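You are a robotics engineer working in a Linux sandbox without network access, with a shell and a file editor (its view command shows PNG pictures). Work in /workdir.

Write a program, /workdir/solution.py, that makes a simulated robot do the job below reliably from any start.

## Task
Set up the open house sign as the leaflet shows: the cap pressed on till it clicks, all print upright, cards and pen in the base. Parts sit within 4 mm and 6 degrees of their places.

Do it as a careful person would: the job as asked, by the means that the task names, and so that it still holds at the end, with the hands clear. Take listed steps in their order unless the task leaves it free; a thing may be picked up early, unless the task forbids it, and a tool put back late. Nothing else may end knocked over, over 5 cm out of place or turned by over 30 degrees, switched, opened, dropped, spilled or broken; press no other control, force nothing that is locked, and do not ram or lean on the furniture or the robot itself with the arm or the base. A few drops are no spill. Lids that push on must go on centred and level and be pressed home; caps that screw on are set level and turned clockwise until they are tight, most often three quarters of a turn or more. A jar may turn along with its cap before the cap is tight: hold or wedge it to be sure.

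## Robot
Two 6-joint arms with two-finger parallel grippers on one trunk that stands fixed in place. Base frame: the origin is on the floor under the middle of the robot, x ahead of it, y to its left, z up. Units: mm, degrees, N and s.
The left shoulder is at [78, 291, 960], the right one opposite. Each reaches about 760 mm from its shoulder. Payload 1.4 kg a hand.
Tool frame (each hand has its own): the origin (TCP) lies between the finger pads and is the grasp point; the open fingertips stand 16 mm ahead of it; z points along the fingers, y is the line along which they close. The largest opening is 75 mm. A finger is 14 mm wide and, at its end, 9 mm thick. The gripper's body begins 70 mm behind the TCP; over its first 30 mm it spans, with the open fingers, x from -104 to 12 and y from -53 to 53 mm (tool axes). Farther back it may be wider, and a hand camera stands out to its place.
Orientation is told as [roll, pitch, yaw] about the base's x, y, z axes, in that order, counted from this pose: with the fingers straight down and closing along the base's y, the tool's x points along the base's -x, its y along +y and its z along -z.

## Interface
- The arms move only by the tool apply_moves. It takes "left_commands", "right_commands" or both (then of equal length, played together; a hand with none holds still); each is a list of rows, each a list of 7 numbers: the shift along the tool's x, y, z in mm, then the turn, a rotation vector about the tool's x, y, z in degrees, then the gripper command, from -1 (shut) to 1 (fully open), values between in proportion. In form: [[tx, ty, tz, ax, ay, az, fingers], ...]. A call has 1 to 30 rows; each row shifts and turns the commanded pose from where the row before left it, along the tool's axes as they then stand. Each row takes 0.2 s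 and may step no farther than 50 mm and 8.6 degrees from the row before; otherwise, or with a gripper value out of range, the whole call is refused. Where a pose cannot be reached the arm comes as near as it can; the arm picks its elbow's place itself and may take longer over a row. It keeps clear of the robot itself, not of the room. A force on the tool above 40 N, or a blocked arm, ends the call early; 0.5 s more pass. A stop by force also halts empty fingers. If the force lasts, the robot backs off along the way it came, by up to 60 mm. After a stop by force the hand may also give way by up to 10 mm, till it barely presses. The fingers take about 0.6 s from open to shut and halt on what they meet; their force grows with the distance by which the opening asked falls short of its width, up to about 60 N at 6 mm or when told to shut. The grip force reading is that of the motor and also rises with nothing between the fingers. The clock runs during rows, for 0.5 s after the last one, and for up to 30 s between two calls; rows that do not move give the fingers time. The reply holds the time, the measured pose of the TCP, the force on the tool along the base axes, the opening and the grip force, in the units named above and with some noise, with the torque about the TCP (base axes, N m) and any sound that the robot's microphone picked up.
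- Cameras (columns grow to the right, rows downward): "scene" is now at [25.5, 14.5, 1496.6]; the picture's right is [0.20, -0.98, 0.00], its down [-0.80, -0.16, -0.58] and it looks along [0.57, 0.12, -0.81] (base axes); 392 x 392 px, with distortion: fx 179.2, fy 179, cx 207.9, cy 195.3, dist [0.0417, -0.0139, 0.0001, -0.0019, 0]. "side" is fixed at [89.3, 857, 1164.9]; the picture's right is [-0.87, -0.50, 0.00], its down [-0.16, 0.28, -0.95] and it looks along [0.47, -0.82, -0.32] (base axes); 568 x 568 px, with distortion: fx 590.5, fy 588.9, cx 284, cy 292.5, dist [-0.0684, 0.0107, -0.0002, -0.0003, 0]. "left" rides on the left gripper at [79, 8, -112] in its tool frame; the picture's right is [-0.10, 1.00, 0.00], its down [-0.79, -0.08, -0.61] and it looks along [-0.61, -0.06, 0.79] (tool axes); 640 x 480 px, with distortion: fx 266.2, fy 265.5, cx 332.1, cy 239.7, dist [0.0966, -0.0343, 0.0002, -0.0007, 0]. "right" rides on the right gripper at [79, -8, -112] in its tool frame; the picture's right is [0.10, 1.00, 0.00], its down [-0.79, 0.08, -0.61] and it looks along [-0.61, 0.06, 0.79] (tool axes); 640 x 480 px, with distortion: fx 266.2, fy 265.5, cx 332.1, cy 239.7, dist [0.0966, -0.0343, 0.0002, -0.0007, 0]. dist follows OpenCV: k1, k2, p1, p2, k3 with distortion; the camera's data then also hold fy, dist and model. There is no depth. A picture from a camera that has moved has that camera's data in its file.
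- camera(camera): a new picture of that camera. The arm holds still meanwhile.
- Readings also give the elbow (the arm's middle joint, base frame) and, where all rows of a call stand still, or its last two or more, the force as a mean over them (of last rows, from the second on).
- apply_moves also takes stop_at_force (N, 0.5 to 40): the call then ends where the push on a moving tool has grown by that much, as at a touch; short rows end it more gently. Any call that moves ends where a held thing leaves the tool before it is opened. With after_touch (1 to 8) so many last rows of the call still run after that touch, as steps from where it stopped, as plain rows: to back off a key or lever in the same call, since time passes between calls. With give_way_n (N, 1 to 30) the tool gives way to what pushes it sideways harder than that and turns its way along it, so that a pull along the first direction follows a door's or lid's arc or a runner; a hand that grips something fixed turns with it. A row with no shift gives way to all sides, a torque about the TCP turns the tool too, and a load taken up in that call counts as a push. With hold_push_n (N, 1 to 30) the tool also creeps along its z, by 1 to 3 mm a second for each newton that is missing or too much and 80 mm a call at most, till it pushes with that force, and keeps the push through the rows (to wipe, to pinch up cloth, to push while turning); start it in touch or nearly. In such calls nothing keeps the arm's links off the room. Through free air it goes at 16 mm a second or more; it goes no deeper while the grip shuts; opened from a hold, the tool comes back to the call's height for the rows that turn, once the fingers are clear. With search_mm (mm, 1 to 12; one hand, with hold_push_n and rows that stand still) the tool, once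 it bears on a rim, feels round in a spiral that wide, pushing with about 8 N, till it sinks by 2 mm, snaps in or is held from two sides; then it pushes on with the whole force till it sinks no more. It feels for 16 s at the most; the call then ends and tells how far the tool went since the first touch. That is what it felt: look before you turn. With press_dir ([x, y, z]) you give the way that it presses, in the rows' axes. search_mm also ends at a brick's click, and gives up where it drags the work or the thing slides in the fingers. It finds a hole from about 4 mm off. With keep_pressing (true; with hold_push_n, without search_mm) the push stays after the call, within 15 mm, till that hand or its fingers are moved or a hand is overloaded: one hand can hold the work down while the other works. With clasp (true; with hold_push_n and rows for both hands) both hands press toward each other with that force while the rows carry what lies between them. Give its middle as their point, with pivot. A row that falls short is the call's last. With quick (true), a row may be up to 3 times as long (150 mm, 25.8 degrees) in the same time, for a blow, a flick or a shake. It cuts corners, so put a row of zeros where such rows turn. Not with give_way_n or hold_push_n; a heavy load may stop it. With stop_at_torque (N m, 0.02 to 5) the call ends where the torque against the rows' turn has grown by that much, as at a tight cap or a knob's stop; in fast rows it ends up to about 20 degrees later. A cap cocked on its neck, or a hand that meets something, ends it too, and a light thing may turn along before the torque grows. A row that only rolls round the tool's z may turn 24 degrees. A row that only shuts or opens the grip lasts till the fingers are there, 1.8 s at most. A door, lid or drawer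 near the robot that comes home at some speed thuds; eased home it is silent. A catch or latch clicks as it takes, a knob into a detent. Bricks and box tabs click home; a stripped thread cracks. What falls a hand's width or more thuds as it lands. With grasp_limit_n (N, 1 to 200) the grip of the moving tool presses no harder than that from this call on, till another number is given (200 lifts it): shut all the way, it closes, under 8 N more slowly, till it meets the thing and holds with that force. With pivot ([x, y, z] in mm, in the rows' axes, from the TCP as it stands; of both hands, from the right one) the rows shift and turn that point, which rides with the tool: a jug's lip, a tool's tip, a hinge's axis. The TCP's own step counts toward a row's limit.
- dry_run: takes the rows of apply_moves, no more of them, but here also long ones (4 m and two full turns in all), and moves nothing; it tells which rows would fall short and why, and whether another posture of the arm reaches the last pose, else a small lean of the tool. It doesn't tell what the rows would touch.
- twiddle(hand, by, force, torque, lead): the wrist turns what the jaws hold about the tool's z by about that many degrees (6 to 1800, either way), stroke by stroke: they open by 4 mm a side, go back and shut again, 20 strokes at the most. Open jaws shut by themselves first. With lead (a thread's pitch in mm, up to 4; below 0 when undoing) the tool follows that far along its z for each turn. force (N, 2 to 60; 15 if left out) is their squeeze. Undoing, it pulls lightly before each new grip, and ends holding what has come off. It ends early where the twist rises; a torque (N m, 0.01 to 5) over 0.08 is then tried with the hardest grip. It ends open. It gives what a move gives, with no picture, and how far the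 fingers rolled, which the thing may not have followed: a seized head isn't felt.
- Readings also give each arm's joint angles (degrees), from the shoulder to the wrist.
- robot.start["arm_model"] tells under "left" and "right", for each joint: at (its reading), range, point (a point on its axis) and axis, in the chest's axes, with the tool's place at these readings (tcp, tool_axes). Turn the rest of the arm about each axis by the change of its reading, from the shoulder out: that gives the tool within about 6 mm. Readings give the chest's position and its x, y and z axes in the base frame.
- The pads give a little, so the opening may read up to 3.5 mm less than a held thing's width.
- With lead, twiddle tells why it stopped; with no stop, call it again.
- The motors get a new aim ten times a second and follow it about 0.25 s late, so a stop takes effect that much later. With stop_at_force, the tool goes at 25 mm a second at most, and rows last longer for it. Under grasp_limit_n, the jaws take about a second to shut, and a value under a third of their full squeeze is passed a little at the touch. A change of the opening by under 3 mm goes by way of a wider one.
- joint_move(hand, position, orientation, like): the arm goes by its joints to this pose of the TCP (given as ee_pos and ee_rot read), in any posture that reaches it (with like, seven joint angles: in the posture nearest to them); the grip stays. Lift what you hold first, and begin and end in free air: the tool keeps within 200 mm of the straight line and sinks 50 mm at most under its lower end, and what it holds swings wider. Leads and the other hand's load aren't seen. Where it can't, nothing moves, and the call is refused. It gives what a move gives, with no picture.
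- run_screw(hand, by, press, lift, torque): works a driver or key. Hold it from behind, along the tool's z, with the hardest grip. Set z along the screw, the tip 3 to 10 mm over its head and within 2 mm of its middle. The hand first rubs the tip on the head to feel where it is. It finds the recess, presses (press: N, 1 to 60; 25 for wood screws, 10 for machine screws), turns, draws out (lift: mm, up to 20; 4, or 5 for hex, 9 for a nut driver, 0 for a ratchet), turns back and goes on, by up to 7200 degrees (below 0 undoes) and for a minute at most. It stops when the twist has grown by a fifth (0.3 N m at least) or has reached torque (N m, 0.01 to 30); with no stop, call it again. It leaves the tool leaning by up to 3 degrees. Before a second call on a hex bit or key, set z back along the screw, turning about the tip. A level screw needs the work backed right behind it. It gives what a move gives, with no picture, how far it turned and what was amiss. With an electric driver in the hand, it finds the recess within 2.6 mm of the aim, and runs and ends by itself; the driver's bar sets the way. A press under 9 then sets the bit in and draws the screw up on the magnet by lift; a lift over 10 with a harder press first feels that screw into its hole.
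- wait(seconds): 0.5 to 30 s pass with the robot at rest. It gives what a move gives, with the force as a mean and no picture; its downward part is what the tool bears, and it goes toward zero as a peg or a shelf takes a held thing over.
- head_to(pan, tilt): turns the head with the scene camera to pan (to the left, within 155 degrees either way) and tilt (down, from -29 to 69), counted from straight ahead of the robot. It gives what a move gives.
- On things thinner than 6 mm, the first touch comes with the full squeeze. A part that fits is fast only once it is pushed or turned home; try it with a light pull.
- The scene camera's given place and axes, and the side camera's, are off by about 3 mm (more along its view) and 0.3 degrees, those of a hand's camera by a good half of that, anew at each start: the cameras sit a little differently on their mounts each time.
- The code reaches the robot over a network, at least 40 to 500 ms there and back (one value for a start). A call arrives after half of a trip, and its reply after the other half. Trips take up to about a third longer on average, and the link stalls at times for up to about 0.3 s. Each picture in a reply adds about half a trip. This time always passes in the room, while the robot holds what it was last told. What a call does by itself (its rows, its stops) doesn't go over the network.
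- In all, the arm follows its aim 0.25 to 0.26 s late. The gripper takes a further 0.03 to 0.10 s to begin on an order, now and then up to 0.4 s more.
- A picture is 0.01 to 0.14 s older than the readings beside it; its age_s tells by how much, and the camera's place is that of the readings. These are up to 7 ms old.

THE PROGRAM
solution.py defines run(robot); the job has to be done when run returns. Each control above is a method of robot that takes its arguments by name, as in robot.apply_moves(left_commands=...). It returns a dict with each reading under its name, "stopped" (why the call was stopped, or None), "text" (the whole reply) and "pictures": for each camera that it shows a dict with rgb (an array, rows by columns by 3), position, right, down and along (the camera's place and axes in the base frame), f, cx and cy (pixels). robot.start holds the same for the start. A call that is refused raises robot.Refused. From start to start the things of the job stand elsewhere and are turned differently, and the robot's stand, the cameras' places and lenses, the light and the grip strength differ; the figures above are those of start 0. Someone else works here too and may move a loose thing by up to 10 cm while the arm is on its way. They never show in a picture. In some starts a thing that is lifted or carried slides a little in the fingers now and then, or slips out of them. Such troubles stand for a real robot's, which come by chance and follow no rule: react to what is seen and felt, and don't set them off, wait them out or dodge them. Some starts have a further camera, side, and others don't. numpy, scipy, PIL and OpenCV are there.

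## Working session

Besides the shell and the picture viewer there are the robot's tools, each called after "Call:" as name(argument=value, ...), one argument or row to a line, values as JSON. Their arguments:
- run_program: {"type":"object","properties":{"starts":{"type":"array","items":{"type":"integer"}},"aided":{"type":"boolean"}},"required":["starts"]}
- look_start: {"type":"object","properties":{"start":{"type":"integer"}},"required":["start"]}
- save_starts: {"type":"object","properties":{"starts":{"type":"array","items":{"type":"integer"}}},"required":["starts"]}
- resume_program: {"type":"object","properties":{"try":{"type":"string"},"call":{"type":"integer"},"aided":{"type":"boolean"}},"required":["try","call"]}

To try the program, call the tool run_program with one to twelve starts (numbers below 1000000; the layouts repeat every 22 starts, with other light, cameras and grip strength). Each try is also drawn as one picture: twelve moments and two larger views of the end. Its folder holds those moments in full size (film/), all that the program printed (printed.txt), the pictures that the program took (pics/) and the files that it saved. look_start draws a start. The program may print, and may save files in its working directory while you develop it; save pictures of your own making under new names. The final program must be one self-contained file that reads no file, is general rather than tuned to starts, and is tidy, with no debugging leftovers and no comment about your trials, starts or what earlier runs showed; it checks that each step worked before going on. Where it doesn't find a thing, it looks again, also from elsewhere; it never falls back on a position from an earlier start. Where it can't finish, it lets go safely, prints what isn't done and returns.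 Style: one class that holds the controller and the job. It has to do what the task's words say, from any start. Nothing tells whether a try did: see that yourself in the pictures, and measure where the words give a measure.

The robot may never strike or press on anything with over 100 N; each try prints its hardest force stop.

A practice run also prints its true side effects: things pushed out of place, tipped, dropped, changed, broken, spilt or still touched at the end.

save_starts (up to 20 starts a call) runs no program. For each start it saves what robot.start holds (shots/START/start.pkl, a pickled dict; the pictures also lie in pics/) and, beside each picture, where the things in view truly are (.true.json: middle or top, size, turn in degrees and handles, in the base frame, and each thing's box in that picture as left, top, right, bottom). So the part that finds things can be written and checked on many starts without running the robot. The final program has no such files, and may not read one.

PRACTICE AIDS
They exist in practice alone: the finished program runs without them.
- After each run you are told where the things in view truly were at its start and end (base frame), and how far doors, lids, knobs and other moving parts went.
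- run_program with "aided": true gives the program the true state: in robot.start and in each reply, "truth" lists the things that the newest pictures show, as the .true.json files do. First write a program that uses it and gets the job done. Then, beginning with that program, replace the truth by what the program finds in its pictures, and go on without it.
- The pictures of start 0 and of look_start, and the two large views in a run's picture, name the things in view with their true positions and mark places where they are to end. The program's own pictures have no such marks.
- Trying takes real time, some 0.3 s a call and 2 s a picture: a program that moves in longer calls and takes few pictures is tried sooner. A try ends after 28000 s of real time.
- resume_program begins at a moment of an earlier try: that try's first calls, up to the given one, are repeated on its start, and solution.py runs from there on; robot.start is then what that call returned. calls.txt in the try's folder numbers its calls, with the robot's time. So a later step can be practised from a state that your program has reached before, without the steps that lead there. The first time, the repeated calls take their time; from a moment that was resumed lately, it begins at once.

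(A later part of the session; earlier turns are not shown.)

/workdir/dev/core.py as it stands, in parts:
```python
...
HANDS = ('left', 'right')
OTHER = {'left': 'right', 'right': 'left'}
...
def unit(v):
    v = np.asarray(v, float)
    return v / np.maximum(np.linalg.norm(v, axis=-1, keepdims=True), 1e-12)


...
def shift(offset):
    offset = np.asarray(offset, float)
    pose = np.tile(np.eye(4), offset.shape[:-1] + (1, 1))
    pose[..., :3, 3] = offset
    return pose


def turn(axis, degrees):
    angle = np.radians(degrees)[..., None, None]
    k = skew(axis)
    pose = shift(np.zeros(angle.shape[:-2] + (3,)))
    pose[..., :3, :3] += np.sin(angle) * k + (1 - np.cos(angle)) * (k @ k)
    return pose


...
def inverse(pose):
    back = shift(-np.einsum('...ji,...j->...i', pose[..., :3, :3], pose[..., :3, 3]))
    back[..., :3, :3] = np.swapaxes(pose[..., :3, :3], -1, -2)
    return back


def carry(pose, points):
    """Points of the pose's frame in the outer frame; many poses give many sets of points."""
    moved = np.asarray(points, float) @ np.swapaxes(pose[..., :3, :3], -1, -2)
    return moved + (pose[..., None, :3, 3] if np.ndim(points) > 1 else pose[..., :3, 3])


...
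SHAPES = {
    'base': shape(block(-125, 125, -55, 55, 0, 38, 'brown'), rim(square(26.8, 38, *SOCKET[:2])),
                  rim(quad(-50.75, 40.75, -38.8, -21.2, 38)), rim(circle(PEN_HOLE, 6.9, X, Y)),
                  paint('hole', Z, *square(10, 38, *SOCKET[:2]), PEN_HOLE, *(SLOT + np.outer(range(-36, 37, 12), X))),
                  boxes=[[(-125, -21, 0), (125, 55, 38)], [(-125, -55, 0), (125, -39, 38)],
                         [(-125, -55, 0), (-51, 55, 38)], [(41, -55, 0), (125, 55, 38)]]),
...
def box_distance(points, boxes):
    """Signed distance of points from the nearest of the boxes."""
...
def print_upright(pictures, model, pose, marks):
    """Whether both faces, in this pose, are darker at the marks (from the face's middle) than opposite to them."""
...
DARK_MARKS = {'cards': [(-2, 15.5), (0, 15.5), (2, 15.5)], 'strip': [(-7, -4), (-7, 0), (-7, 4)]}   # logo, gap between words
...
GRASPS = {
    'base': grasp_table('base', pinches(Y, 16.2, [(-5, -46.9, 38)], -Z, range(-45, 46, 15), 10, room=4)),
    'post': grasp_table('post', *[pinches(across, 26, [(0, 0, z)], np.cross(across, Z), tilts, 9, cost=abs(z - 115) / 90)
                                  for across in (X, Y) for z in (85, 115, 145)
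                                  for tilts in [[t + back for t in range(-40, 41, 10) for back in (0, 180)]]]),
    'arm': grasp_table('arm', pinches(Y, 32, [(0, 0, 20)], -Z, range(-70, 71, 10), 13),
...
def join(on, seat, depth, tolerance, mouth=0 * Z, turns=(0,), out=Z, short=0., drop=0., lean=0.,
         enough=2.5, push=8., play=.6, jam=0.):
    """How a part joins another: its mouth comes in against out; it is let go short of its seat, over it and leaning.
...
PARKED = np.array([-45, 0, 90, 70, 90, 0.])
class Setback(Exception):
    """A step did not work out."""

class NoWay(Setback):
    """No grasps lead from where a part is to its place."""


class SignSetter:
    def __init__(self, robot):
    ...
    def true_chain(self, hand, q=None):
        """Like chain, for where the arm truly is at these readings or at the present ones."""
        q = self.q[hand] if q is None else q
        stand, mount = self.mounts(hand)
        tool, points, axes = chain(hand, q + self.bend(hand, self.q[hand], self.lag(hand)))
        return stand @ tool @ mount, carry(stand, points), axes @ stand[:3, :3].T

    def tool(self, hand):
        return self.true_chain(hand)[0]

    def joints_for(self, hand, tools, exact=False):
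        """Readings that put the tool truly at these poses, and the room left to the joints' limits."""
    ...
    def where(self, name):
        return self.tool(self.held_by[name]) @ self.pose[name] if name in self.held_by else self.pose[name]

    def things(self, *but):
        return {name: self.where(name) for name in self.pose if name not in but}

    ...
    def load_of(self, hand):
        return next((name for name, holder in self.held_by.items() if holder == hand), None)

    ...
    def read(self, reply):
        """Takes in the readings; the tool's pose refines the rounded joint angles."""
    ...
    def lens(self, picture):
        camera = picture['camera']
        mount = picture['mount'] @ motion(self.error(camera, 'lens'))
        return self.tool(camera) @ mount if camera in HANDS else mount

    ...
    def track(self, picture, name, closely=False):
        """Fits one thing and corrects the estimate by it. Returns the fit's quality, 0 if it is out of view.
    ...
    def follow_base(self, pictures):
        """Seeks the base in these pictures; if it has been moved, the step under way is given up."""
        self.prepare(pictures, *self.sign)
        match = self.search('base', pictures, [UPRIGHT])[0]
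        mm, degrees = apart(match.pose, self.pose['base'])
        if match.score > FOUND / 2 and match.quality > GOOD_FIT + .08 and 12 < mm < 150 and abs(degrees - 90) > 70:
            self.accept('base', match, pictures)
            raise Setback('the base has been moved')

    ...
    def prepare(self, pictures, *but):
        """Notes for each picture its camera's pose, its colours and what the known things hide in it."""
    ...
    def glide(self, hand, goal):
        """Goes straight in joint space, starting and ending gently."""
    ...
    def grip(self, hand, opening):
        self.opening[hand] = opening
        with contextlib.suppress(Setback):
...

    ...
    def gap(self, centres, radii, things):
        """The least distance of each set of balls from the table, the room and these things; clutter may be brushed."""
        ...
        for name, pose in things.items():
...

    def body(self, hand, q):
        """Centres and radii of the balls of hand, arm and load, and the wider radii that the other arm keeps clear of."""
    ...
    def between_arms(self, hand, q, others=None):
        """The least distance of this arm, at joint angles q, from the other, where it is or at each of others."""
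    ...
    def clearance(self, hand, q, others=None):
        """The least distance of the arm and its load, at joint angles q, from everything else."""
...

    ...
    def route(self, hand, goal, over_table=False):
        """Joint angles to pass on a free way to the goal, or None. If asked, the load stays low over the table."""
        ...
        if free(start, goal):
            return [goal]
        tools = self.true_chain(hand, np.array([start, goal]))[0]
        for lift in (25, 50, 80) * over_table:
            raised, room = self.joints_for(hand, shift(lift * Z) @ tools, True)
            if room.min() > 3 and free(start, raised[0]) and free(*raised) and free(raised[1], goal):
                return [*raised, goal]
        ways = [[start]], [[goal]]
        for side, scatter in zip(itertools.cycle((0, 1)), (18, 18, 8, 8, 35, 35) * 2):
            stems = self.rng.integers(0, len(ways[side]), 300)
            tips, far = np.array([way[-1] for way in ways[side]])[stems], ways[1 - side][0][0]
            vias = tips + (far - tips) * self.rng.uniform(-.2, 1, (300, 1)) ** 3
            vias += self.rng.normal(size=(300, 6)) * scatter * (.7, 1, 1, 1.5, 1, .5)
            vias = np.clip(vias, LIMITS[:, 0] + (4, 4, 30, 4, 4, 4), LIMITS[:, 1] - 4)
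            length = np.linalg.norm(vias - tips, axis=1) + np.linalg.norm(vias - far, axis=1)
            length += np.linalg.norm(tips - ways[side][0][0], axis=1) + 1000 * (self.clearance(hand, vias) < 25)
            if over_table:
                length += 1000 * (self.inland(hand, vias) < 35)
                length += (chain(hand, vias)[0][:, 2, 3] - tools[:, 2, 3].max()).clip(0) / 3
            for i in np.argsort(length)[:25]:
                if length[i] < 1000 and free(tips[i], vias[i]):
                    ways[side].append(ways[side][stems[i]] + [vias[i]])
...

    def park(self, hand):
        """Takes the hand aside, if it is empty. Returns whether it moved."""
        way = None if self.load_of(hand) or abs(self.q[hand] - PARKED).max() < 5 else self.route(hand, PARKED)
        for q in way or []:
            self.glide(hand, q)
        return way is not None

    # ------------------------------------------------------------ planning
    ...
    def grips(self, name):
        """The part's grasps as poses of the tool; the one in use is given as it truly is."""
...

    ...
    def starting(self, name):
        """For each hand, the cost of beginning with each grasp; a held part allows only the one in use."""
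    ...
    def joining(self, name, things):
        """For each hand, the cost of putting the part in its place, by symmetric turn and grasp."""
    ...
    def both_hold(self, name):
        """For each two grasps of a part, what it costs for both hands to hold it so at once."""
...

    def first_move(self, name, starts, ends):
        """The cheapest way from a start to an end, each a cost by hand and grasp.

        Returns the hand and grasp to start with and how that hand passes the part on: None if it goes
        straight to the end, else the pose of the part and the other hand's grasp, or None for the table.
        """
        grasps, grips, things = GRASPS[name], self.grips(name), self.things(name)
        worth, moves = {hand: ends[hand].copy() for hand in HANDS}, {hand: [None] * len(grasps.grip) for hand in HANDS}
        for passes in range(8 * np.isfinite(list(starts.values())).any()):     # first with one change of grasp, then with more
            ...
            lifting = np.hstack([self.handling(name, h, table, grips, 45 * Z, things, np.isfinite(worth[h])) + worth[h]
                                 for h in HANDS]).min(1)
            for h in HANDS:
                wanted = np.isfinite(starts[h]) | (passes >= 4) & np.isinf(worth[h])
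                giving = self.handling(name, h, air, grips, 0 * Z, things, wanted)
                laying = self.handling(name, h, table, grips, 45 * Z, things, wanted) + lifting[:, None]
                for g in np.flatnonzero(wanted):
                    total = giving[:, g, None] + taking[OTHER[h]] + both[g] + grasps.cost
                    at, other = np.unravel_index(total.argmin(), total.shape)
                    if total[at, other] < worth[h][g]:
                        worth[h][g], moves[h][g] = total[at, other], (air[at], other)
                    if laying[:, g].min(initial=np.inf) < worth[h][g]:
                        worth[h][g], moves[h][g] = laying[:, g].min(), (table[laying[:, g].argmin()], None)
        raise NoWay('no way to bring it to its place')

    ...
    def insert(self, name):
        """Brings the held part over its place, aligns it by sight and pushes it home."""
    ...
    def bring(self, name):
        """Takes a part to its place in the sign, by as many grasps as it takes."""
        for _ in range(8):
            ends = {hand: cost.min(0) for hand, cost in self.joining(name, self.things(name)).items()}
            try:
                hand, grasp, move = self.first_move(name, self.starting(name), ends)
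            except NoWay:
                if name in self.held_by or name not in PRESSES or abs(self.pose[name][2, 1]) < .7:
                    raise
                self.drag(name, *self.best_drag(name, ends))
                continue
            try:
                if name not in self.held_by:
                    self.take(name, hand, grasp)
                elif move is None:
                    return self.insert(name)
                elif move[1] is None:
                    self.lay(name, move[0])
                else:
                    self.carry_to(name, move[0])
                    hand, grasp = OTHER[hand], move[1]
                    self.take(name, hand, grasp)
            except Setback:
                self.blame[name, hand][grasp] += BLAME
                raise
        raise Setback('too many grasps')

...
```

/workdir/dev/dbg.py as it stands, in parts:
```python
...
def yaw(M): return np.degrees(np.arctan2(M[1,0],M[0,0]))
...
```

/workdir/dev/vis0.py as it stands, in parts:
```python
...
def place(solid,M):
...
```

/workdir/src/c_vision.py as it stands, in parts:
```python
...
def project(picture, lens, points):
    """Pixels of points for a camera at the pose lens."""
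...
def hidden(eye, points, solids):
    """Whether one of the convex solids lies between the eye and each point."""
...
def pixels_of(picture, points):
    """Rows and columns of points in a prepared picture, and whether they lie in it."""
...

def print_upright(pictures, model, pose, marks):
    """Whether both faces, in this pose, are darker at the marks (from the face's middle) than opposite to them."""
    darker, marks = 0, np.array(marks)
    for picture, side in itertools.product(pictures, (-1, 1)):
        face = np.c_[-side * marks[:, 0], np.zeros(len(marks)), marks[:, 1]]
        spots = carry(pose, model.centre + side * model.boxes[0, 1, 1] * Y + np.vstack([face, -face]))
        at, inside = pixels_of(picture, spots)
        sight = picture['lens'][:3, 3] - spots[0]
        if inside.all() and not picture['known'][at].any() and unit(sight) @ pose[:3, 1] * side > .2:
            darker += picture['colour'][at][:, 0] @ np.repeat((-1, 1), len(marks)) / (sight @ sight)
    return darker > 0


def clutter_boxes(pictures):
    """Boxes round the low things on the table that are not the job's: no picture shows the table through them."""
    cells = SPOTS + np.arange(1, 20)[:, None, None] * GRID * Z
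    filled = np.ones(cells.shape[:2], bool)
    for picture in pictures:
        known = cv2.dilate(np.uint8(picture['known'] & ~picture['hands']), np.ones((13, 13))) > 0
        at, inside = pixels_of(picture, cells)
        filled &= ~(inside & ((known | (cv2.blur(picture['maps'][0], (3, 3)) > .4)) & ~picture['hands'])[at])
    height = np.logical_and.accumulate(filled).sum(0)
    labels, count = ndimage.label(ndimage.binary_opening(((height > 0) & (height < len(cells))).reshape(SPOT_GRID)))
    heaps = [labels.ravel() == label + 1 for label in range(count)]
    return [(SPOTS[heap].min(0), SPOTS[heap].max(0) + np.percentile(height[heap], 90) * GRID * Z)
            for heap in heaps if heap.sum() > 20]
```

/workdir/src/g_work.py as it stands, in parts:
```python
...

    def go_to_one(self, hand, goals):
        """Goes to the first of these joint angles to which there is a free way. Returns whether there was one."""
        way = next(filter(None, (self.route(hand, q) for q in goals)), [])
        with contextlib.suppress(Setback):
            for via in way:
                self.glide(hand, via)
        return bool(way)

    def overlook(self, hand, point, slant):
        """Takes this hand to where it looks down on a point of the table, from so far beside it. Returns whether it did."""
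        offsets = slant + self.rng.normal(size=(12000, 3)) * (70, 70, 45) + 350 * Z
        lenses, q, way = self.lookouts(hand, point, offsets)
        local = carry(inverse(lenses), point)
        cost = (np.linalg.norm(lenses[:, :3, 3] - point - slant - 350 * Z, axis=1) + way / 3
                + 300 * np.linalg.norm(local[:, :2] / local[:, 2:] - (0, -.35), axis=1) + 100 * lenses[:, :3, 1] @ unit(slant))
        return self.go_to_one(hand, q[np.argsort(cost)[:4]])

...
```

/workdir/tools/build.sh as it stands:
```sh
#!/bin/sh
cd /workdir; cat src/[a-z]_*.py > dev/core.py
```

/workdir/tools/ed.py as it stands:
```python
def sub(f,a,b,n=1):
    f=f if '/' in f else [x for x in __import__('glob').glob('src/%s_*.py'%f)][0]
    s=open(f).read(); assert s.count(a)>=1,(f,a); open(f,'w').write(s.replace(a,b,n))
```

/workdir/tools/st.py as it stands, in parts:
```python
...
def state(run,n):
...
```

```bash
cd /workdir; awk -F'[][]' '$2>=335 && $2<=760' runs/035_start298/log.txt | grep -a "DROP\|DRAG\|dragged\|TAKE\|SETBACK\|LAY\|find strip\|grip .* 0 ->\|route\|INSERT\|inserted" | cut -c1-150 | head -80; awk -F'[][]' '$2>=410 && $2<=447' runs/036_start323/log.txt | grep -a -v "look\|SAVED" | cut -c1-150
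```

```text
[336] route right True None 0.0s
[338] DROP strip [ 602.3 -201.   823.8]
[340] grip right 0 -> 0.2 41.7
[340] SETBACK strip the held thing left the tool ['work', 'bring', 'bring', 'carry_to', 'travel', 'glide']
[363] find strip 0.35(565,-174,-108) 0.34(565,-174,71) 0.26p(557,-176,-108) 0.25p(555,-170,72) 0.22(575,-147,-109) 0.22p(559,-175,69) 0.19(578,-138,70
[363] DRAG strip right 12 [ 564.5 -175.1  742. ] 72 -> [ 542.8 -179.2  742. ] 68
[375] find strip 0.37(554,-177,-110) 0.37(554,-177,69) 0.16p(535,-171,-109) 0.07(526,-167,-109) 0.00(578,553,-172) 0.00(628,656,97) 0.00(628,656,-81) 
[375] dragged [ 554.7 -177.   741.7] 69
[375] DRAG strip right 2 [ 554.7 -177.   742. ] 69 -> [ 544.8 -179.4  742. ] 58
[384] find strip 0.34(548,-181,-114) 0.34(548,-181,65) 0.13(560,-155,-114) 0.13(560,-155,65) 0.11(523,-172,-114) 0.10(515,-254,65) 0.10p(529,-158,-117
[384] dragged [ 548.2 -181.5  741.7] 66
[384] DRAG strip right 2 [ 548.2 -181.5  742. ] 66 -> [ 539.4 -178.2  742. ] 67
[393] find strip 0.35(547,-181,66) 0.35(547,-181,-113) 0.25p(546,-181,66) 0.15p(525,-171,-117) 0.12(558,-154,-113) 0.11(558,-154,66) 0.10(527,-225,66)
[393] dragged [ 547.1 -181.2  741.7] 66
[393] DRAG strip right 2 [ 547.1 -181.2  742. ] 66 -> [ 536.1 -186.3  742. ] 61
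[402] find strip 0.37(543,-182,64) 0.37(543,-182,-115) 0.17p(541,-182,63) 0.14(555,-156,64) 0.14(510,-174,-115) 0.13(555,-155,-115) 0.11(514,-221,-116
[402] dragged [ 543.1 -182.6  741.7] 64
[402] TAKE strip right 226
[410] grip right 0 -> 40.5 54.4
[415] SETBACK strip stopped in row 1 (right hand): the held thing left the tool; the commanded pose is now the measured one ['work', 'bring', 'bring',
[435] find strip 0.39(551,-185,-115) 0.38(551,-185,64) 0.22p(547,-183,-113) 0.19p(534,-175,-116) 0.17(539,-177,-115) 0.17(527,-235,-115) 0.14(527,-236
[435] DRAG strip right 2 [ 552.2 -184.8  742. ] 65 -> [ 537.9 -187.   742. ] 70
[445] find strip 0.32(548,-185,65) 0.32(550,-186,-114) 0.20p(544,-182,-115) 0.15p(549,-185,64) 0.12(561,-156,-114) 0.12(563,-159,65) 0.11(530,-175,-11
[445] dragged [ 550.6 -186.5  741.7] 66
[445] DRAG strip right 2 [ 550.6 -186.5  742. ] 66 -> [ 535.2 -199.   742. ] 68
[454] find strip 0.32(544,-189,66) 0.32(544,-189,-113) 0.19p(542,-188,-116) 0.17(526,-227,66) 0.16(526,-227,-113) 0.09(526,-185,-114) 0.08(567,-140,65
[454] dragged [ 543.6 -189.7  741.6] 66
[454] DRAG strip right 2 [ 543.6 -189.7  742. ] 66 -> [ 542.8 -181.5  742. ] 64
[463] find strip 0.29(543,-189,-113) 0.28(543,-189,66) 0.08(531,-181,-113) 0.07p(534,-151,-113) 0.06(566,-140,66) 0.06(566,-140,-113) 0.05(533,-147,-1
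[463] dragged [ 543.8 -189.8  741.4] 67
[463] DRAG strip right 12 [ 543.8 -189.8  742. ] 67 -> [ 535.  -200.8  742. ] 65
[474] find strip 0.37(543,-190,-113) 0.33(543,-190,66) 0.14(533,-217,66) 0.13(528,-226,-113) 0.12p(521,-229,65) 0.09(534,-168,-113) 0.09(504,-226,-112
[474] dragged [ 543.6 -190.4  741.5] 67
[474] DRAG strip right 12 [ 543.6 -190.4  742. ] 67 -> [ 536.7 -184.7  742. ] 62
[485] find strip 0.38(542,-188,-113) 0.37(542,-188,66) 0.23p(541,-186,65) 0.15(519,-237,66) 0.15(519,-237,-113) 0.15(554,-160,-113) 0.14(554,-162,65) 
[485] dragged [ 542.4 -188.   741.7] 66
[485] DRAG strip right 2 [ 542.4 -188.   742. ] 66 -> [ 541.3 -182.8  742. ] 58
[494] find strip 0.38(541,-188,64) 0.38(541,-188,-115) 0.15p(521,-188,-115) 0.13(514,-249,-115) 0.13(514,-249,64) 0.10(512,-196,-115) 0.07(534,-217,-1
[494] dragged [ 541.6 -188.7  741.7] 65
[494] TAKE strip right 226
[514] grip right 0 -> 0.0 42.1
[516] SETBACK strip the grip missed ['work', 'bring', 'bring', 'take', 'take']
[522] TAKE strip right 224
[531] grip right 0 -> 40.4 54.2
[536] TAKE strip left 4
[536] route left False None 0.0s
[536] route left False None 0.0s
[536] SETBACK strip no free way ['work', 'bring', 'bring', 'take', 'take', 'travel']
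[549] TAKE strip left 12
[549] route left False None 0.0s
[549] route left False None 0.0s
[549] SETBACK strip no free way ['work', 'bring', 'bring', 'take', 'take', 'travel']
[556] TAKE strip left 12
[556] route left False None 0.0s
[556] route left False None 0.0s
[556] SETBACK strip no free way ['work', 'bring', 'bring', 'take', 'take', 'travel']
[570] TAKE strip left 12
[570] route left False None 0.0s
[570] route left False None 0.0s
[570] SETBACK strip no free way ['work', 'bring', 'bring', 'take', 'take', 'travel']
[577] TAKE strip left 12
[577] route left False None 0.0s
[577] route left False None 0.0s
[577] SETBACK strip no free way ['work', 'bring', 'bring', 'take', 'take', 'travel']
[593] TAKE strip left 12
[593] route left False None 0.0s
[593] route left False None 0.0s
[593] SETBACK strip no free way ['work', 'bring', 'bring', 'take', 'take', 'travel']
[600] TAKE strip left 12
[600] route left False None 0.0s
[600] route left False None 0.0s
[600] SETBACK strip no free way ['work', 'bring', 'bring', 'take', 'take', 'travel']
[613] route left False 4 4.3s
[618] route left False 4 4.5s
[625] TAKE strip left 108
[638] grip left 0 -> 2.9 53.6
[641] route left True None 0.0s
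[647] TAKE strip right 216
[647] route right False None 0.0s
[647] route right False None 0.0s
[411] inserted cards  [ 0.3 -0.   0.8  0.1 -0.1 -0. ]
[411] DONE cards real 1319 sim 1097
[411] TAKE pen left 20
[411] route left False None 0.0s
[411] route right False None 32.2s
[411] route left False None 0.0s
[411] SETBACK pen no free way ['work', 'bring', 'bring', 'take', 'take', 'travel']
[412] grip left 75.0 -> 74.9 0.0
[413] grip right 44.1 -> 44.0 0.0
[414] route right False None 24.1s
[414] route right False None 14.6s
[414] route right False None 13.9s
[414] route right False None 12.2s
[414] watch right from [-202.1  -84.1  128.6] doubt 1.38
[415] route right False None 12.8s
[415] route right False 5 6.6s
[420] watch right from [-95.6  17.5 170.3] doubt 1.68
[424] watch left from [-115.4  259.8  249.3] doubt 2.18
[425] TAKE pen left 2
[425] route left False None 0.0s
[426] route left False None 19.1s
[426] route left False None 18.7s
[426] SETBACK pen no free way ['work', 'bring', 'bring', 'take', 'take', 'travel']
[427] grip left 75.0 -> 74.9 0.1
[428] grip right 75.0 -> 75.0 0.0
[446] TAKE pen left 22
[446] route left False None 0.0s
```

```bash
cd /workdir; cat > /tmp/t.py <<'E'
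import sys;sys.path.insert(0,'/workdir/tools')
from st import *
s=state('035_start298',556);h='left';G=GRASPS['strip']
for g in (4,12):
    s.opening[h]=G.opening[g]
    for back in (40,0):
        q=s.joints_for(h,s.where('strip')@G.grip[g]@shift(-back*Z),True)[0]
        a,_,ra=s.body(h,q);b,_,rb=s.body('right',s.q['right']);D=np.linalg.norm(a[:,None]-b,axis=2)-ra[:,None]-rb
        i=np.unravel_index(D.argmin(),D.shape);print(g,back,D.min(),i,len(a),s.both_hold('strip')[s.grasp,g],s.clearance(h,q))
J=s.joining('strip',s.things('strip'));print({k:np.flatnonzero(np.isfinite(v.min(0))) for k,v in J.items()},s.grasp)
for n in (411,426):
  s=state('036_start323',n)
  for h in HANDS:
    c,r,_=s.body(h,s.q[h]);print(h,s.q[h],s.clearance(h,s.q[h]),s.between_arms(h,s.q[h]),{k:round(float(s.gap(c,r,{k:v})),0) for k,v in s.things().items()},s.tool(h)[:3,2:].T)
E
python3 /tmp/t.py
```

```text
4 40 -34.639596382623736 (np.int64(48), np.int64(44)) 55 1.0541123524253968 -34.63959638262432
4 0 -37.54018491631094 (np.int64(48), np.int64(41)) 55 1.0541123524253968 -37.5401849163128
12 40 -14.136255290421563 (np.int64(28), np.int64(41)) 55 1.7097324874747957 -14.136255290425328
12 0 -18.23893153944487 (np.int64(48), np.int64(41)) 55 1.7097324874747957 -18.238931539445637
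{'left': array([ 8,  9, 10, 11, 16, 17, 18, 19, 24, 25, 26, 27]), 'right': array([], dtype=int64)} 224
left [-33.9  44.   96.4  55.1  46.4  80.8] 38.49831507236277 38.49831507236277 {'base': 59.0, 'panel': 59.0, 'holder': 59.0, 'leaflet': 59.0, 'post': 59.0, 'arm': 59.0, 'cards': 59.0, 'strip': 59.0, 'pen': 59.0, 'pen rest': 59.0, 'cap': 59.0} [[  0.2  -0.7  -0.7]
 [431.  375.1 840.2]]
right [ 67.6  58.1  56.9  27.1 119.6  19.5] 5.695963334860824 38.49831507236277 {'base': 44.0, 'panel': 7.0, 'holder': 44.0, 'leaflet': 44.0, 'post': 44.0, 'arm': 6.0, 'cards': 15.0, 'strip': 23.0, 'pen': 44.0, 'pen rest': 44.0, 'cap': 44.0} [[  0.7   0.3  -0.7]
 [352.8 224.5 839.6]]
left [ 11.3  -5.9 163.1  -2.2  39.8  96.1] 27.453311188179654 371.3128436104456 {'base': 27.0, 'panel': 27.0, 'holder': 27.0, 'leaflet': 27.0, 'post': 27.0, 'arm': 27.0, 'cards': 27.0, 'strip': 27.0, 'pen': 27.0, 'pen rest': 27.0, 'cap': 27.0} [[  0.1  -0.8  -0.6]
 [233.1 107.4 884.2]]
right [-45.3   0.   89.7  70.1  89.7  -0.5] 119.60048049521447 371.3128436104456 {'base': 120.0, 'panel': 120.0, 'holder': 120.0, 'leaflet': 120.0, 'post': 120.0, 'arm': 120.0, 'cards': 120.0, 'strip': 120.0, 'pen': 120.0, 'pen rest': 120.0, 'cap': 120.0} [[   0.3   -0.2   -0.9]
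 [ 277.3 -515.5 1044.5]]
```

```bash
cd /workdir; cat > /tmp/e.py <<'E'
import sys;sys.path.insert(0,'tools')
from ed import sub
sub('e','''        for side, scatter in zip(itertools.cycle((0, 1)), (18, 18, 8, 8, 35, 35) * 2):
            stems = self.rng.integers(0, len(ways[side]), 300)
            tips, far = np.array([way[-1] for way in ways[side]])[stems], ways[1 - side][0][0]
            vias = tips + (far - tips) * self.rng.uniform(-.2, 1, (300, 1)) ** 3
            vias += self.rng.normal(size=(300, 6)) * scatter * (.7, 1, 1, 1.5, 1, .5)
''','''        for side, scatter in zip(itertools.cycle((0, 1)), (18, 18, 0, 0, 8, 8, 35, 35) * 2):
            stems = self.rng.integers(0, len(ways[side]), 300)
            tips, far = np.array([way[-1] for way in ways[side]])[stems], ways[1 - side][0][0]
            if scatter:
                vias = tips + (far - tips) * self.rng.uniform(-.2, 1, (300, 1)) ** 3
                vias += self.rng.normal(size=(300, 6)) * scatter * (.7, 1, 1, 1.5, 1, .5)
            else:     # out of a tight spot without turning the tool
                vias = self.joints_for(hand, shift(self.rng.normal(size=(300, 3)) * 50) @ self.true_chain(hand, tips)[0])[0]
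''')
sub('e','''class NoWay(Setback):
    """No grasps lead from where a part is to its place."""


''','')
sub('f','raise NoWay(','raise Setback(')
sub('g','except NoWay:','except Setback:')
sub('f','''                    at, other = np.unravel_index(total.argmin(), total.shape)
                    if total[at, other] < worth[h][g]:
                        worth[h][g], moves[h][g] = total[at, other], (air[at], other)
''','''                    for at in np.argsort(total.min(1))[:8]:
                        other = total[at].argmin()
                        if total[at, other] < worth[h][g] and self.arms_apart(h, *air[at] @ grips[[g, other]]):
                            worth[h][g], moves[h][g] = total[at, other], (air[at], other)
''')
sub('f','''    def first_move(self''','''    def arms_apart(self, hand, giving, taking):
        """Whether the arms, all but their fingers, keep clear of each other as the other hand comes to take from this one."""
        own, _, own_radii = self.body(hand, self.joints_for(hand, giving)[0])
        theirs, _, their_radii = self.body(OTHER[hand], self.joints_for(OTHER[hand], taking @ shift(-40 * Z))[0])
        gaps = np.linalg.norm(own[:, None] - theirs, axis=-1) - own_radii[:, None] - their_radii
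        return gaps[own_radii > 22][:, their_radii > 22].min() > 0

    def first_move(self''')
E
python3 /tmp/e.py; sh tools/build.sh; cat > /tmp/t.py <<'E'
import sys;sys.path.insert(0,'/workdir/tools')
from st import *
for seed in range(4):
    s=state('036_start323',411);s.rng=np.random.default_rng(seed);t=time.time();w=s.route('right',PARKED);print(w and len(w),'%.1f'%(time.time()-t),flush=True)
s=state('036_start323',426);s.opening['left']=GRASPS['pen'].opening[2]
for seed in range(3):
    q=s.joints_for('left',s.where('pen')@GRASPS['pen'].reach[2]@shift(-40*Z),True)[0]
    s.rng=np.random.default_rng(seed);t=time.time();w=s.route('left',q);print(q,s.clearance('left',q),w and len(w),'%.1f'%(time.time()-t),flush=True)
s=state('035_start298',556);t=time.time()
ends={h:c.min(0) for h,c in s.joining('strip',s.things('strip')).items()}
try: print(s.first_move('strip',s.starting('strip'),ends))
except Setback as e: print(e)
print(time.time()-t)
E
python3 /tmp/t.py
```

```text
None 7.3
None 7.3
None 7.2
None 7.3
[  51.5   62.3   51.4   75.3   58.4 -106.6] 36.72429181564806 3 2.7
[  51.5   62.3   51.4   75.3   58.4 -106.6] 36.72429181564806 6 13.1
[  51.5   62.3   51.4   75.3   58.4 -106.6] 36.72429181564806 3 2.6
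('right', np.int64(224), (array([[   1. ,   -0.2,   -0.2,  446.6],
       [   0.2,    0.5,    0.8, -141.6],
       [  -0.1,   -0.8,    0.6, 1001.8],
       [   0. ,    0. ,    0. ,    1. ]]), np.int64(12)))
90.10610508918762
```

```bash
cd /workdir; cat > /tmp/t.py <<'E'
import sys;sys.path.insert(0,'/workdir/tools')
from st import *
s=state('036_start323',411);h='right';q0=s.q[h];T=s.tool(h)
print(s.where('base')[:3,3],yaw(s.where('base')),s.opening)
c,r,_=s.body(h,q0)
for k in ('panel','arm'):
    d=box_distance(carry(inverse(s.where(k)),c),SHAPES[k].boxes)-r;print(k,d.argmin(),c[d.argmin()],d.min())
for d in (-X,X,Y,-Y,Z,-T[:3,2],unit(-X-Y),unit(-X+Y),unit(-X+Z)):
    q,room=s.joints_for(h,shift(np.outer(np.arange(0,101,10),d))@T);c,r,_=s.body(h,q)
    print(d,s.gap(c,r,s.things()).round(),s.between_arms(h,q).round()[::3],room.min().round())
E
python3 /tmp/t.py
```

```text
[418.9 220.3 740.2] -146.15575799767322 {'left': np.float64(35.5), 'right': np.float64(32.0)}
panel 36 [325.3 175.7 902.1] 6.539720268038121
arm 33 [346.4 194.9 930.2] 5.695963334860824
[-1. -0. -0.] [  6.   9.  13.  16.  22.  22.  12.   2.  -8. -18. -28.] [ 38.  18.   1. -10.] 19.0
[1. 0. 0.] [  6.   1.  -5. -10. -16. -21. -20. -21. -25. -23. -21.] [38. 62. 74. 67.] -2.0
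[0. 1. 0.] [  6.  12.  13.  15. -13. -14. -14. -14. -15. -15. -15.] [38. 18.  6. -1.] -29.0
[-0. -1. -0.] [  6.  -2.  -9. -14. -19. -22. -24. -16. -16. -21. -25.] [ 38.  62.  86. 113.] 19.0
[0. 0. 1.] [ 6. -1. -5. -5. -3.  3.  1. -1. -1.  3.  5.] [38. 33. 33. 30.] 5.0
[-0.7 -0.3  0.7] [ 6.  1.  0.  4. 10. 12. 14. 20. 20. 13.  7.] [38. 27. 20. 18.] 19.0
[-0.7 -0.7 -0. ] [ 6.  5. -2. -6. -7. -3.  1.  6.  5.  8.  2.] [38. 40. 47. 58.] 19.0
[-0.7  0.7  0. ] [  6.  12.  16.  20.  26.  22.  13.   3. -13. -13. -13.] [ 38.   8. -22. -46.] -7.0
[-0.7  0.   0.7] [ 6.  3.  5.  9. 15. 22. 29. 23. 16.  9.  2.] [ 38.  18.   2. -10.] 19.0
```

```bash
cd /workdir; cat > /tmp/e.py <<'E'
import sys;sys.path.insert(0,'tools')
from ed import sub
sub('e','''        for side, scatter in zip(itertools.cycle((0, 1)), (18, 18, 0, 0, 8, 8, 35, 35) * 2):
            stems = self.rng.integers(0, len(ways[side]), 300)
            tips, far = np.array([way[-1] for way in ways[side]])[stems], ways[1 - side][0][0]
            if scatter:
                vias = tips + (far - tips) * self.rng.uniform(-.2, 1, (300, 1)) ** 3
                vias += self.rng.normal(size=(300, 6)) * scatter * (.7, 1, 1, 1.5, 1, .5)
            else:     # out of a tight spot without turning the tool
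                vias = self.joints_for(hand, shift(self.rng.normal(size=(300, 3)) * 50) @ self.true_chain(hand, tips)[0])[0]
''','''        for side, scatter in zip(itertools.cycle((0, 1)), (18, 18, 8, 8, 35, 35) * 2):
            stems = self.rng.integers(0, len(ways[side]), 300)
            tips, far = np.array([way[-1] for way in ways[side]])[stems], ways[1 - side][0][0]
            vias = tips + (far - tips) * self.rng.uniform(-.2, 1, (300, 1)) ** 3
            vias += self.rng.normal(size=(300, 6)) * scatter * (.7, 1, 1, 1.5, 1, .5)
''')
sub('e','''        """Takes the hand aside, if it is empty. Returns whether it moved."""
        way = None if self.load_of(hand) or abs(self.q[hand] - PARKED).max() < 5 else self.route(hand, PARKED)
        for q in way or []:
            self.glide(hand, q)
        return way is not None
''','''        """Takes the hand aside, if it is empty; if it is hemmed in, the other goes first. Returns whether one moved."""
        def goes(each):
            return not self.load_of(each) and self.go_to_one(each, [PARKED])

        if self.load_of(hand) or abs(self.q[hand] - PARKED).max() < 5:
            return False
        return goes(hand) or goes(OTHER[hand]) | goes(hand)
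''')
s=open('src/g_work.py').read()
i=s.index('    def go_to_one');j=s.index('    def overlook');blk=s[i:j];open('src/g_work.py','w').write(s[:i]+s[j:])
sub('e','    def park(self',blk+'    def park(self')
sub('c',s2:=open('src/c_vision.py').read()[open('src/c_vision.py').read().index('def print_upright'):open('src/c_vision.py').read().index('def clutter_boxes')],'''def print_upside_down(pictures, model, pose, marks):
    """Whether the faces of a model in this pose are lighter and darker like the marks when these are turned over.

    A mark is its x and z from the face's middle, and how much lighter it is than the others.
    """
    lead = 0
    for picture, side in itertools.product(pictures, (-1, 1)):
        face = np.c_[-side * marks[:, 0], 0 * marks[:, 0], marks[:, 1]]
        tries = np.array([face, -face])[:, None] + np.arange(-3, 4)[:, None, None] * X
        spots = carry(pose, model.centre + side * model.boxes[0, 1, 1] * Y + tries)
        at, inside = pixels_of(picture, spots)
        eye, sight = picture['lens'][:3, 3], picture['lens'][:3, 3] - carry(pose, model.centre)
        if inside.all() and unit(sight) @ pose[:3, 1] * side > .2 and not hidden(eye, spots.reshape(-1, 3), picture['solids']).any():
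            lead += (picture['colour'][at][..., 0] @ marks[:, 2]).max(1) @ (-1, 1) / (sight @ sight)
    return lead > 0


''')
E
python3 /tmp/e.py; cat > /tmp/t.py <<'E'
import sys;sys.path.insert(0,'/workdir/tools')
from st import *
pr=[]
for run,n in (('036_start320',455),('036_start329',439),('036_start320',295)):
    s,p=at(run,n);s.track(p,'strip');M=s.where('strip');lens=s.lens(p)
    side=np.sign(carry(inverse(M),lens[:3,3])[1])
    u,v=np.meshgrid(np.arange(-63,63,.5)*-side+.25*-side,np.arange(14,28,.5))
    px=project(p,lens,carry(M,np.stack([u,0*u+2*side,v],-1).reshape(-1,3))).reshape(*u.shape,2).astype(np.float32)
    im=cv2.remap(p['colour'][...,0].copy(),px,None,cv2.INTER_LINEAR)
    a=im[8:20].mean(0).reshape(-1,4).mean(1);a=(a-a.min())/np.ptp(a);pr.append(a);print(''.join(str(int(x*9.9)) for x in a))
    print(im.mean(1).round(1))
print(''.join(str(int(x*9.9)) for x in np.mean(pr,0)))
E
sh tools/build.sh; python3 /tmp/t.py
```

```text
174004847745537855426867794226986797895348879635976777877986652
[4.1 4.2 4.4 4.6 4.7 4.7 4.7 4.6 4.6 4.5 4.5 4.6 4.6 4.7 4.7 4.7 4.7 4.7 4.6 4.6 4.5 4.6 4.6 4.7 4.8 4.8 4.7 4.6]
475225878875666985544787888400597569769400595860078145456187332
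[4.3 4.5 4.7 4.8 4.9 4.9 4.9 4.8 4.8 4.7 4.7 4.8 4.8 4.9 4.9 5.  4.9 4.9 4.8 4.8 4.8 4.8 4.8 4.9 5.  5.  4.9 4.8]
086003856855645954433846574001774586484005858612874666765986641
[4.  4.1 4.3 4.4 4.5 4.5 4.4 4.4 4.3 4.3 4.3 4.4 4.4 4.5 4.5 4.5 4.5 4.4 4.4 4.3 4.3 4.4 4.4 4.5 4.6 4.6 4.5 4.4]
275104857855646865434867786212786688686214777732576566666786542
```

```bash
cd /workdir; cat > /tmp/e.py <<'E'
import sys;sys.path.insert(0,'tools')
from ed import sub
sub('c','''    """Whether the faces of a model in this pose are lighter and darker like the marks when these are turned over.

    A mark is its x and z from the face's middle, and how much lighter it is than the others.
    """
    lead = 0
''','''    """Whether the faces, in this pose, are darker opposite to the marks (x and z from their middle) than at them."""
    lead, marks = 0, np.array(marks)
''')
sub('c',"(picture['colour'][at][..., 0] @ marks[:, 2]).max(1) @ (-1, 1)","picture['colour'][at][..., 0].sum(2).min(1) @ (1, -1)")
sub('d',"""DARK_MARKS = {'cards': [(-2, 15.5), (0, 15.5), (2, 15.5)], 'strip': [(-7, -4), (-7, 0), (-7, 4)]}   # logo, gap between words""",
"""DARK_MARKS = {'cards': [(-2, 15.5), (0, 15.5), (2, 15.5)],     # the logo; the gaps in and between the strip's words
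              'strip': list(itertools.product((-54.5, -6.5, 17, 31), (-2, 0, 2)))}""")
sub('e','if not print_upright(','if print_upside_down(')
E
python3 /tmp/e.py; sh tools/build.sh; cat tools/refind.py; cat > /tmp/t.py <<'E'
import sys;sys.path.insert(0,'/workdir/tools')
from st import *
# print check on single pictures: the true orientation must win
for name,runs in (('cards',('036_start320','036_start323','036_start324','036_start326','036_start327','036_start329')),('strip',('036_start320','036_start323','036_start324','036_start326','036_start327','036_start329'))):
  for run in runs:
    f=glob.glob('/workdir/runs/%s/state_found_*.pkl'%run)[0];N=int(f[:-4].split('_')[-1]);s0=state(run,N);out=[]
    ns=sorted(int(os.path.basename(x)[:3]) for x in glob.glob('/workdir/runs/%s/ov/*.pkl'%run));P=[]
    for n in [n for n in ns if n<=N]:
        p=at(run,n)[1];P.append(p)
    s0.prepare(P,name,'holder')
    for p in P:
        a=print_upside_down([p],SHAPES[name],s0.pose[name],DARK_MARKS[name]);b=print_upside_down([p],SHAPES[name],s0.pose[name]@shift(2*SHAPES[name].centre)@turn(Y,180),DARK_MARKS[name])
        out.append('+' if b else 'X' if a else '.')
    print(name,run,''.join(out),print_upside_down(P,SHAPES[name],s0.pose[name],DARK_MARKS[name]))
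s0=state('035_start301',494);P=[at('035_start301',n)[1] for n in (477,479,487,489)];s0.prepare(P,'strip');print([print_upside_down([p],SHAPES['strip'],s0.pose['strip'],DARK_MARKS['strip']) for p in P])
E
python3 /tmp/t.py
```

```text
import sys;sys.path.insert(0,'/workdir/tools')
from st import *
def pics(run,lo,k):
    N=sorted(int(f.split('/')[-1][:-4]) for f in glob.glob('/workdir/runs/%s/ov/*.pkl'%run));N=[n for n in N if n>lo][:k]
    L=[at(run,n) for n in N];return L[-1][0],[p for _,p in L],N
CASES=[('032_start279',294,'panel',(497,86,767)),('032_start280',331,'panel',(557,14,773)),('032_start283',302,'panel',(677,-52,753)),('032_start276',315,'panel',(527,-183,752)),('032_start282',421,'strip',(539,-133,750)),('032_start285',260,'cap',(218,277,755))]
if __name__=='__main__':
  T=[]
  for run,lo,name,pt in CASES:
    s,P,N=pics(run,lo,8);s.forget(name);t=time.time();s.blame={(n,h):0*g.cost for n,g in GRASPS.items() for h in HANDS}
    s.note_find=lambda n,c:print('  ',' '.join('%.2f%s(%d,%d,%d)'%(x.score,'p'*(x.rest is None),*carry(x.pose,SHAPES[n].centre)) for x in c))
    s.note_track=lambda n,q:print('  tracked',np.round(q,2).tolist())
    s.prepare(P,name,*STANDS.get(name,())[:1]);m,r=s.search(name,P,RESTS[name],True);s.accept(name,m,P)
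    print(run,'%.2f rival %.2f'%(m.score,r.score),carry(s.where(name),SHAPES[name].centre)-pt,'normal',s.where(name)[:3,1].round(2).tolist(),'%.0fs'%(time.time()-t))
    pickle.dump(s.__dict__|{'robot':None,'note_find':None,'note_track':None},open('/tmp/refind_%s.pkl'%run[-3:],'wb'))
    pk=s.picking(name,s.things());print('   picks',{h:np.flatnonzero(np.isfinite(v)).tolist()[:20] for h,v in pk.items()})
    ends={h:c.min(0) for h,c in s.joining(name,s.things(name)).items()}
    try: h,g,mv=s.first_move(name,pk,ends);print('   plan',h,g,mv and mv[1])
    except Setback as e: print('   ',e)
cards 036_start320 +...+.+.+ False
cards 036_start323 +.....+++. False
cards 036_start324 +...+.+.+ False
cards 036_start326 +..+++.+++ False
cards 036_start327 +...+.+.+ False
cards 036_start329 +...+.+++ False
strip 036_start320 +....+..+ False
strip 036_start323 +..+.+.++. False
strip 036_start324 +....+..X False
strip 036_start326 ...+....++ False
strip 036_start327 +..+.+.++ False
strip 036_start329 ....++.++ False
[np.True_, np.True_, np.True_, np.True_]
```

```bash
cd /workdir; grep -a "DRAG\|dragged\|DROP panel\|SETBACK panel\|TAKE panel" runs/035_start30[245]/log.txt runs/03[34]*/log.txt| cut -c6-150 | head -60
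```

```text
035_start302/log.txt:[180] TAKE panel right 7
035_start302/log.txt:[194] DROP panel [554.8 -74.  866.2]
035_start302/log.txt:[196] SETBACK panel the held thing left the tool ['work', 'bring', 'bring', 'insert', 'insert', 'carry_to', 'travel', 'glide
035_start302/log.txt:[220] TAKE panel left 12
035_start302/log.txt:[240] TAKE panel right 54
035_start304/log.txt:[327] TAKE panel right 19
035_start304/log.txt:[337] DROP panel [ 620.6 -178.4  917.5]
035_start304/log.txt:[339] SETBACK panel the held thing left the tool ['work', 'bring', 'bring', 'insert', 'insert', 'carry_to', 'travel', 'glide
035_start304/log.txt:[393] SETBACK panel the panel is not to be found ['take_stock', 'find_again', 'find']
035_start304/log.txt:[446] DRAG panel right 35 [646.8 -80.5 743.6] -131 -> [ 553.1 -158.3  743.6] -133
035_start304/log.txt:[462] dragged [650.  -90.7 768.9] -129
035_start304/log.txt:[462] DRAG panel right 35 [650.  -90.7 743.6] -129 -> [ 515.6 -121.1  743.6] -120
035_start304/log.txt:[505] dragged [622.6 -84.1 791.3] -97
035_start304/log.txt:[505] TAKE panel right 46
035_start304/log.txt:[516] SETBACK panel the grip missed ['work', 'bring', 'bring', 'take', 'take']
035_start304/log.txt:[549] DRAG panel right 11 [ 582.5 -110.6  743.6] -68 -> [ 537.6 -157.9  743.6] -128
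035_start304/log.txt:[568] dragged [ 593.6 -113.   767.8] -43
035_start304/log.txt:[568] DRAG panel right 24 [ 593.6 -113.   743.6] -43 -> [ 540.4 -164.4  743.6] 49
035_start304/log.txt:[584] dragged [ 558.8 -127.9  742.5] 9
035_start304/log.txt:[584] DRAG panel right 11 [ 558.8 -127.9  743.6] 9 -> [ 468.4 -170.3  743.6] 4
035_start304/log.txt:[598] dragged [ 485.7 -171.4  743.6] -5
035_start304/log.txt:[598] TAKE panel right 44
035_start305/log.txt:[177] TAKE panel right 7
035_start305/log.txt:[192] DROP panel [589.4 -29.5 878.3]
035_start305/log.txt:[194] SETBACK panel the held thing left the tool ['work', 'bring', 'bring', 'insert', 'insert', 'carry_to', 'travel', 'glide
035_start305/log.txt:[224] SETBACK panel there is no way to drag it ['work', 'bring', 'bring', 'best_drag']
035_start305/log.txt:[246] SETBACK panel there is no way to drag it ['work', 'bring', 'bring', 'best_drag']
035_start305/log.txt:[253] SETBACK panel there is no way to drag it ['work', 'bring', 'bring', 'best_drag']
035_start305/log.txt:[274] SETBACK panel there is no way to drag it ['work', 'bring', 'bring', 'best_drag']
035_start305/log.txt:[281] SETBACK panel there is no way to drag it ['work', 'bring', 'bring', 'best_drag']
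035_start305/log.txt:[339] SETBACK panel the panel is not to be found ['take_stock', 'find_again', 'find']
035_start305/log.txt:[361] SETBACK panel there is no way to drag it ['work', 'bring', 'bring', 'best_drag']
035_start305/log.txt:[393] SETBACK panel there is no way to drag it ['work', 'bring', 'bring', 'best_drag']
035_start305/log.txt:[399] SETBACK panel there is no way to drag it ['work', 'bring', 'bring', 'best_drag']
035_start305/log.txt:[421] SETBACK panel there is no way to drag it ['work', 'bring', 'bring', 'best_drag']
035_start305/log.txt:[429] SETBACK panel there is no way to drag it ['work', 'bring', 'bring', 'best_drag']
035_start305/log.txt:[451] SETBACK panel there is no way to drag it ['work', 'bring', 'bring', 'best_drag']
035_start305/log.txt:[457] SETBACK panel there is no way to drag it ['work', 'bring', 'bring', 'best_drag']
035_start305/log.txt:[481] SETBACK panel there is no way to drag it ['work', 'bring', 'bring', 'best_drag']
035_start305/log.txt:[488] SETBACK panel there is no way to drag it ['work', 'bring', 'bring', 'best_drag']
034_start280/log.txt:[377] DRAG panel left 24 [562.2  24.1 743.6] -40 -> [372.1  16.4 743.6] -79
034_start280/log.txt:[391] SETBACK panel it is not where it was ['bring', 'bring', 'drag', 'drag', 'confirm']
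034_start280/log.txt:[403] TAKE panel left 33
034_start280/log.txt:[408] SETBACK panel it is not where it was ['bring', 'bring', 'take', 'take', 'confirm']
034_start280/log.txt:[443] TAKE panel left 20
034_start280/log.txt:[462] TAKE panel right 3
034_start280/log.txt:[462] SETBACK panel no free way ['bring', 'bring', 'take', 'take', 'travel']
034_start280/log.txt:[532] TAKE panel left 29
034_start280/log.txt:[552] TAKE panel right 68
```

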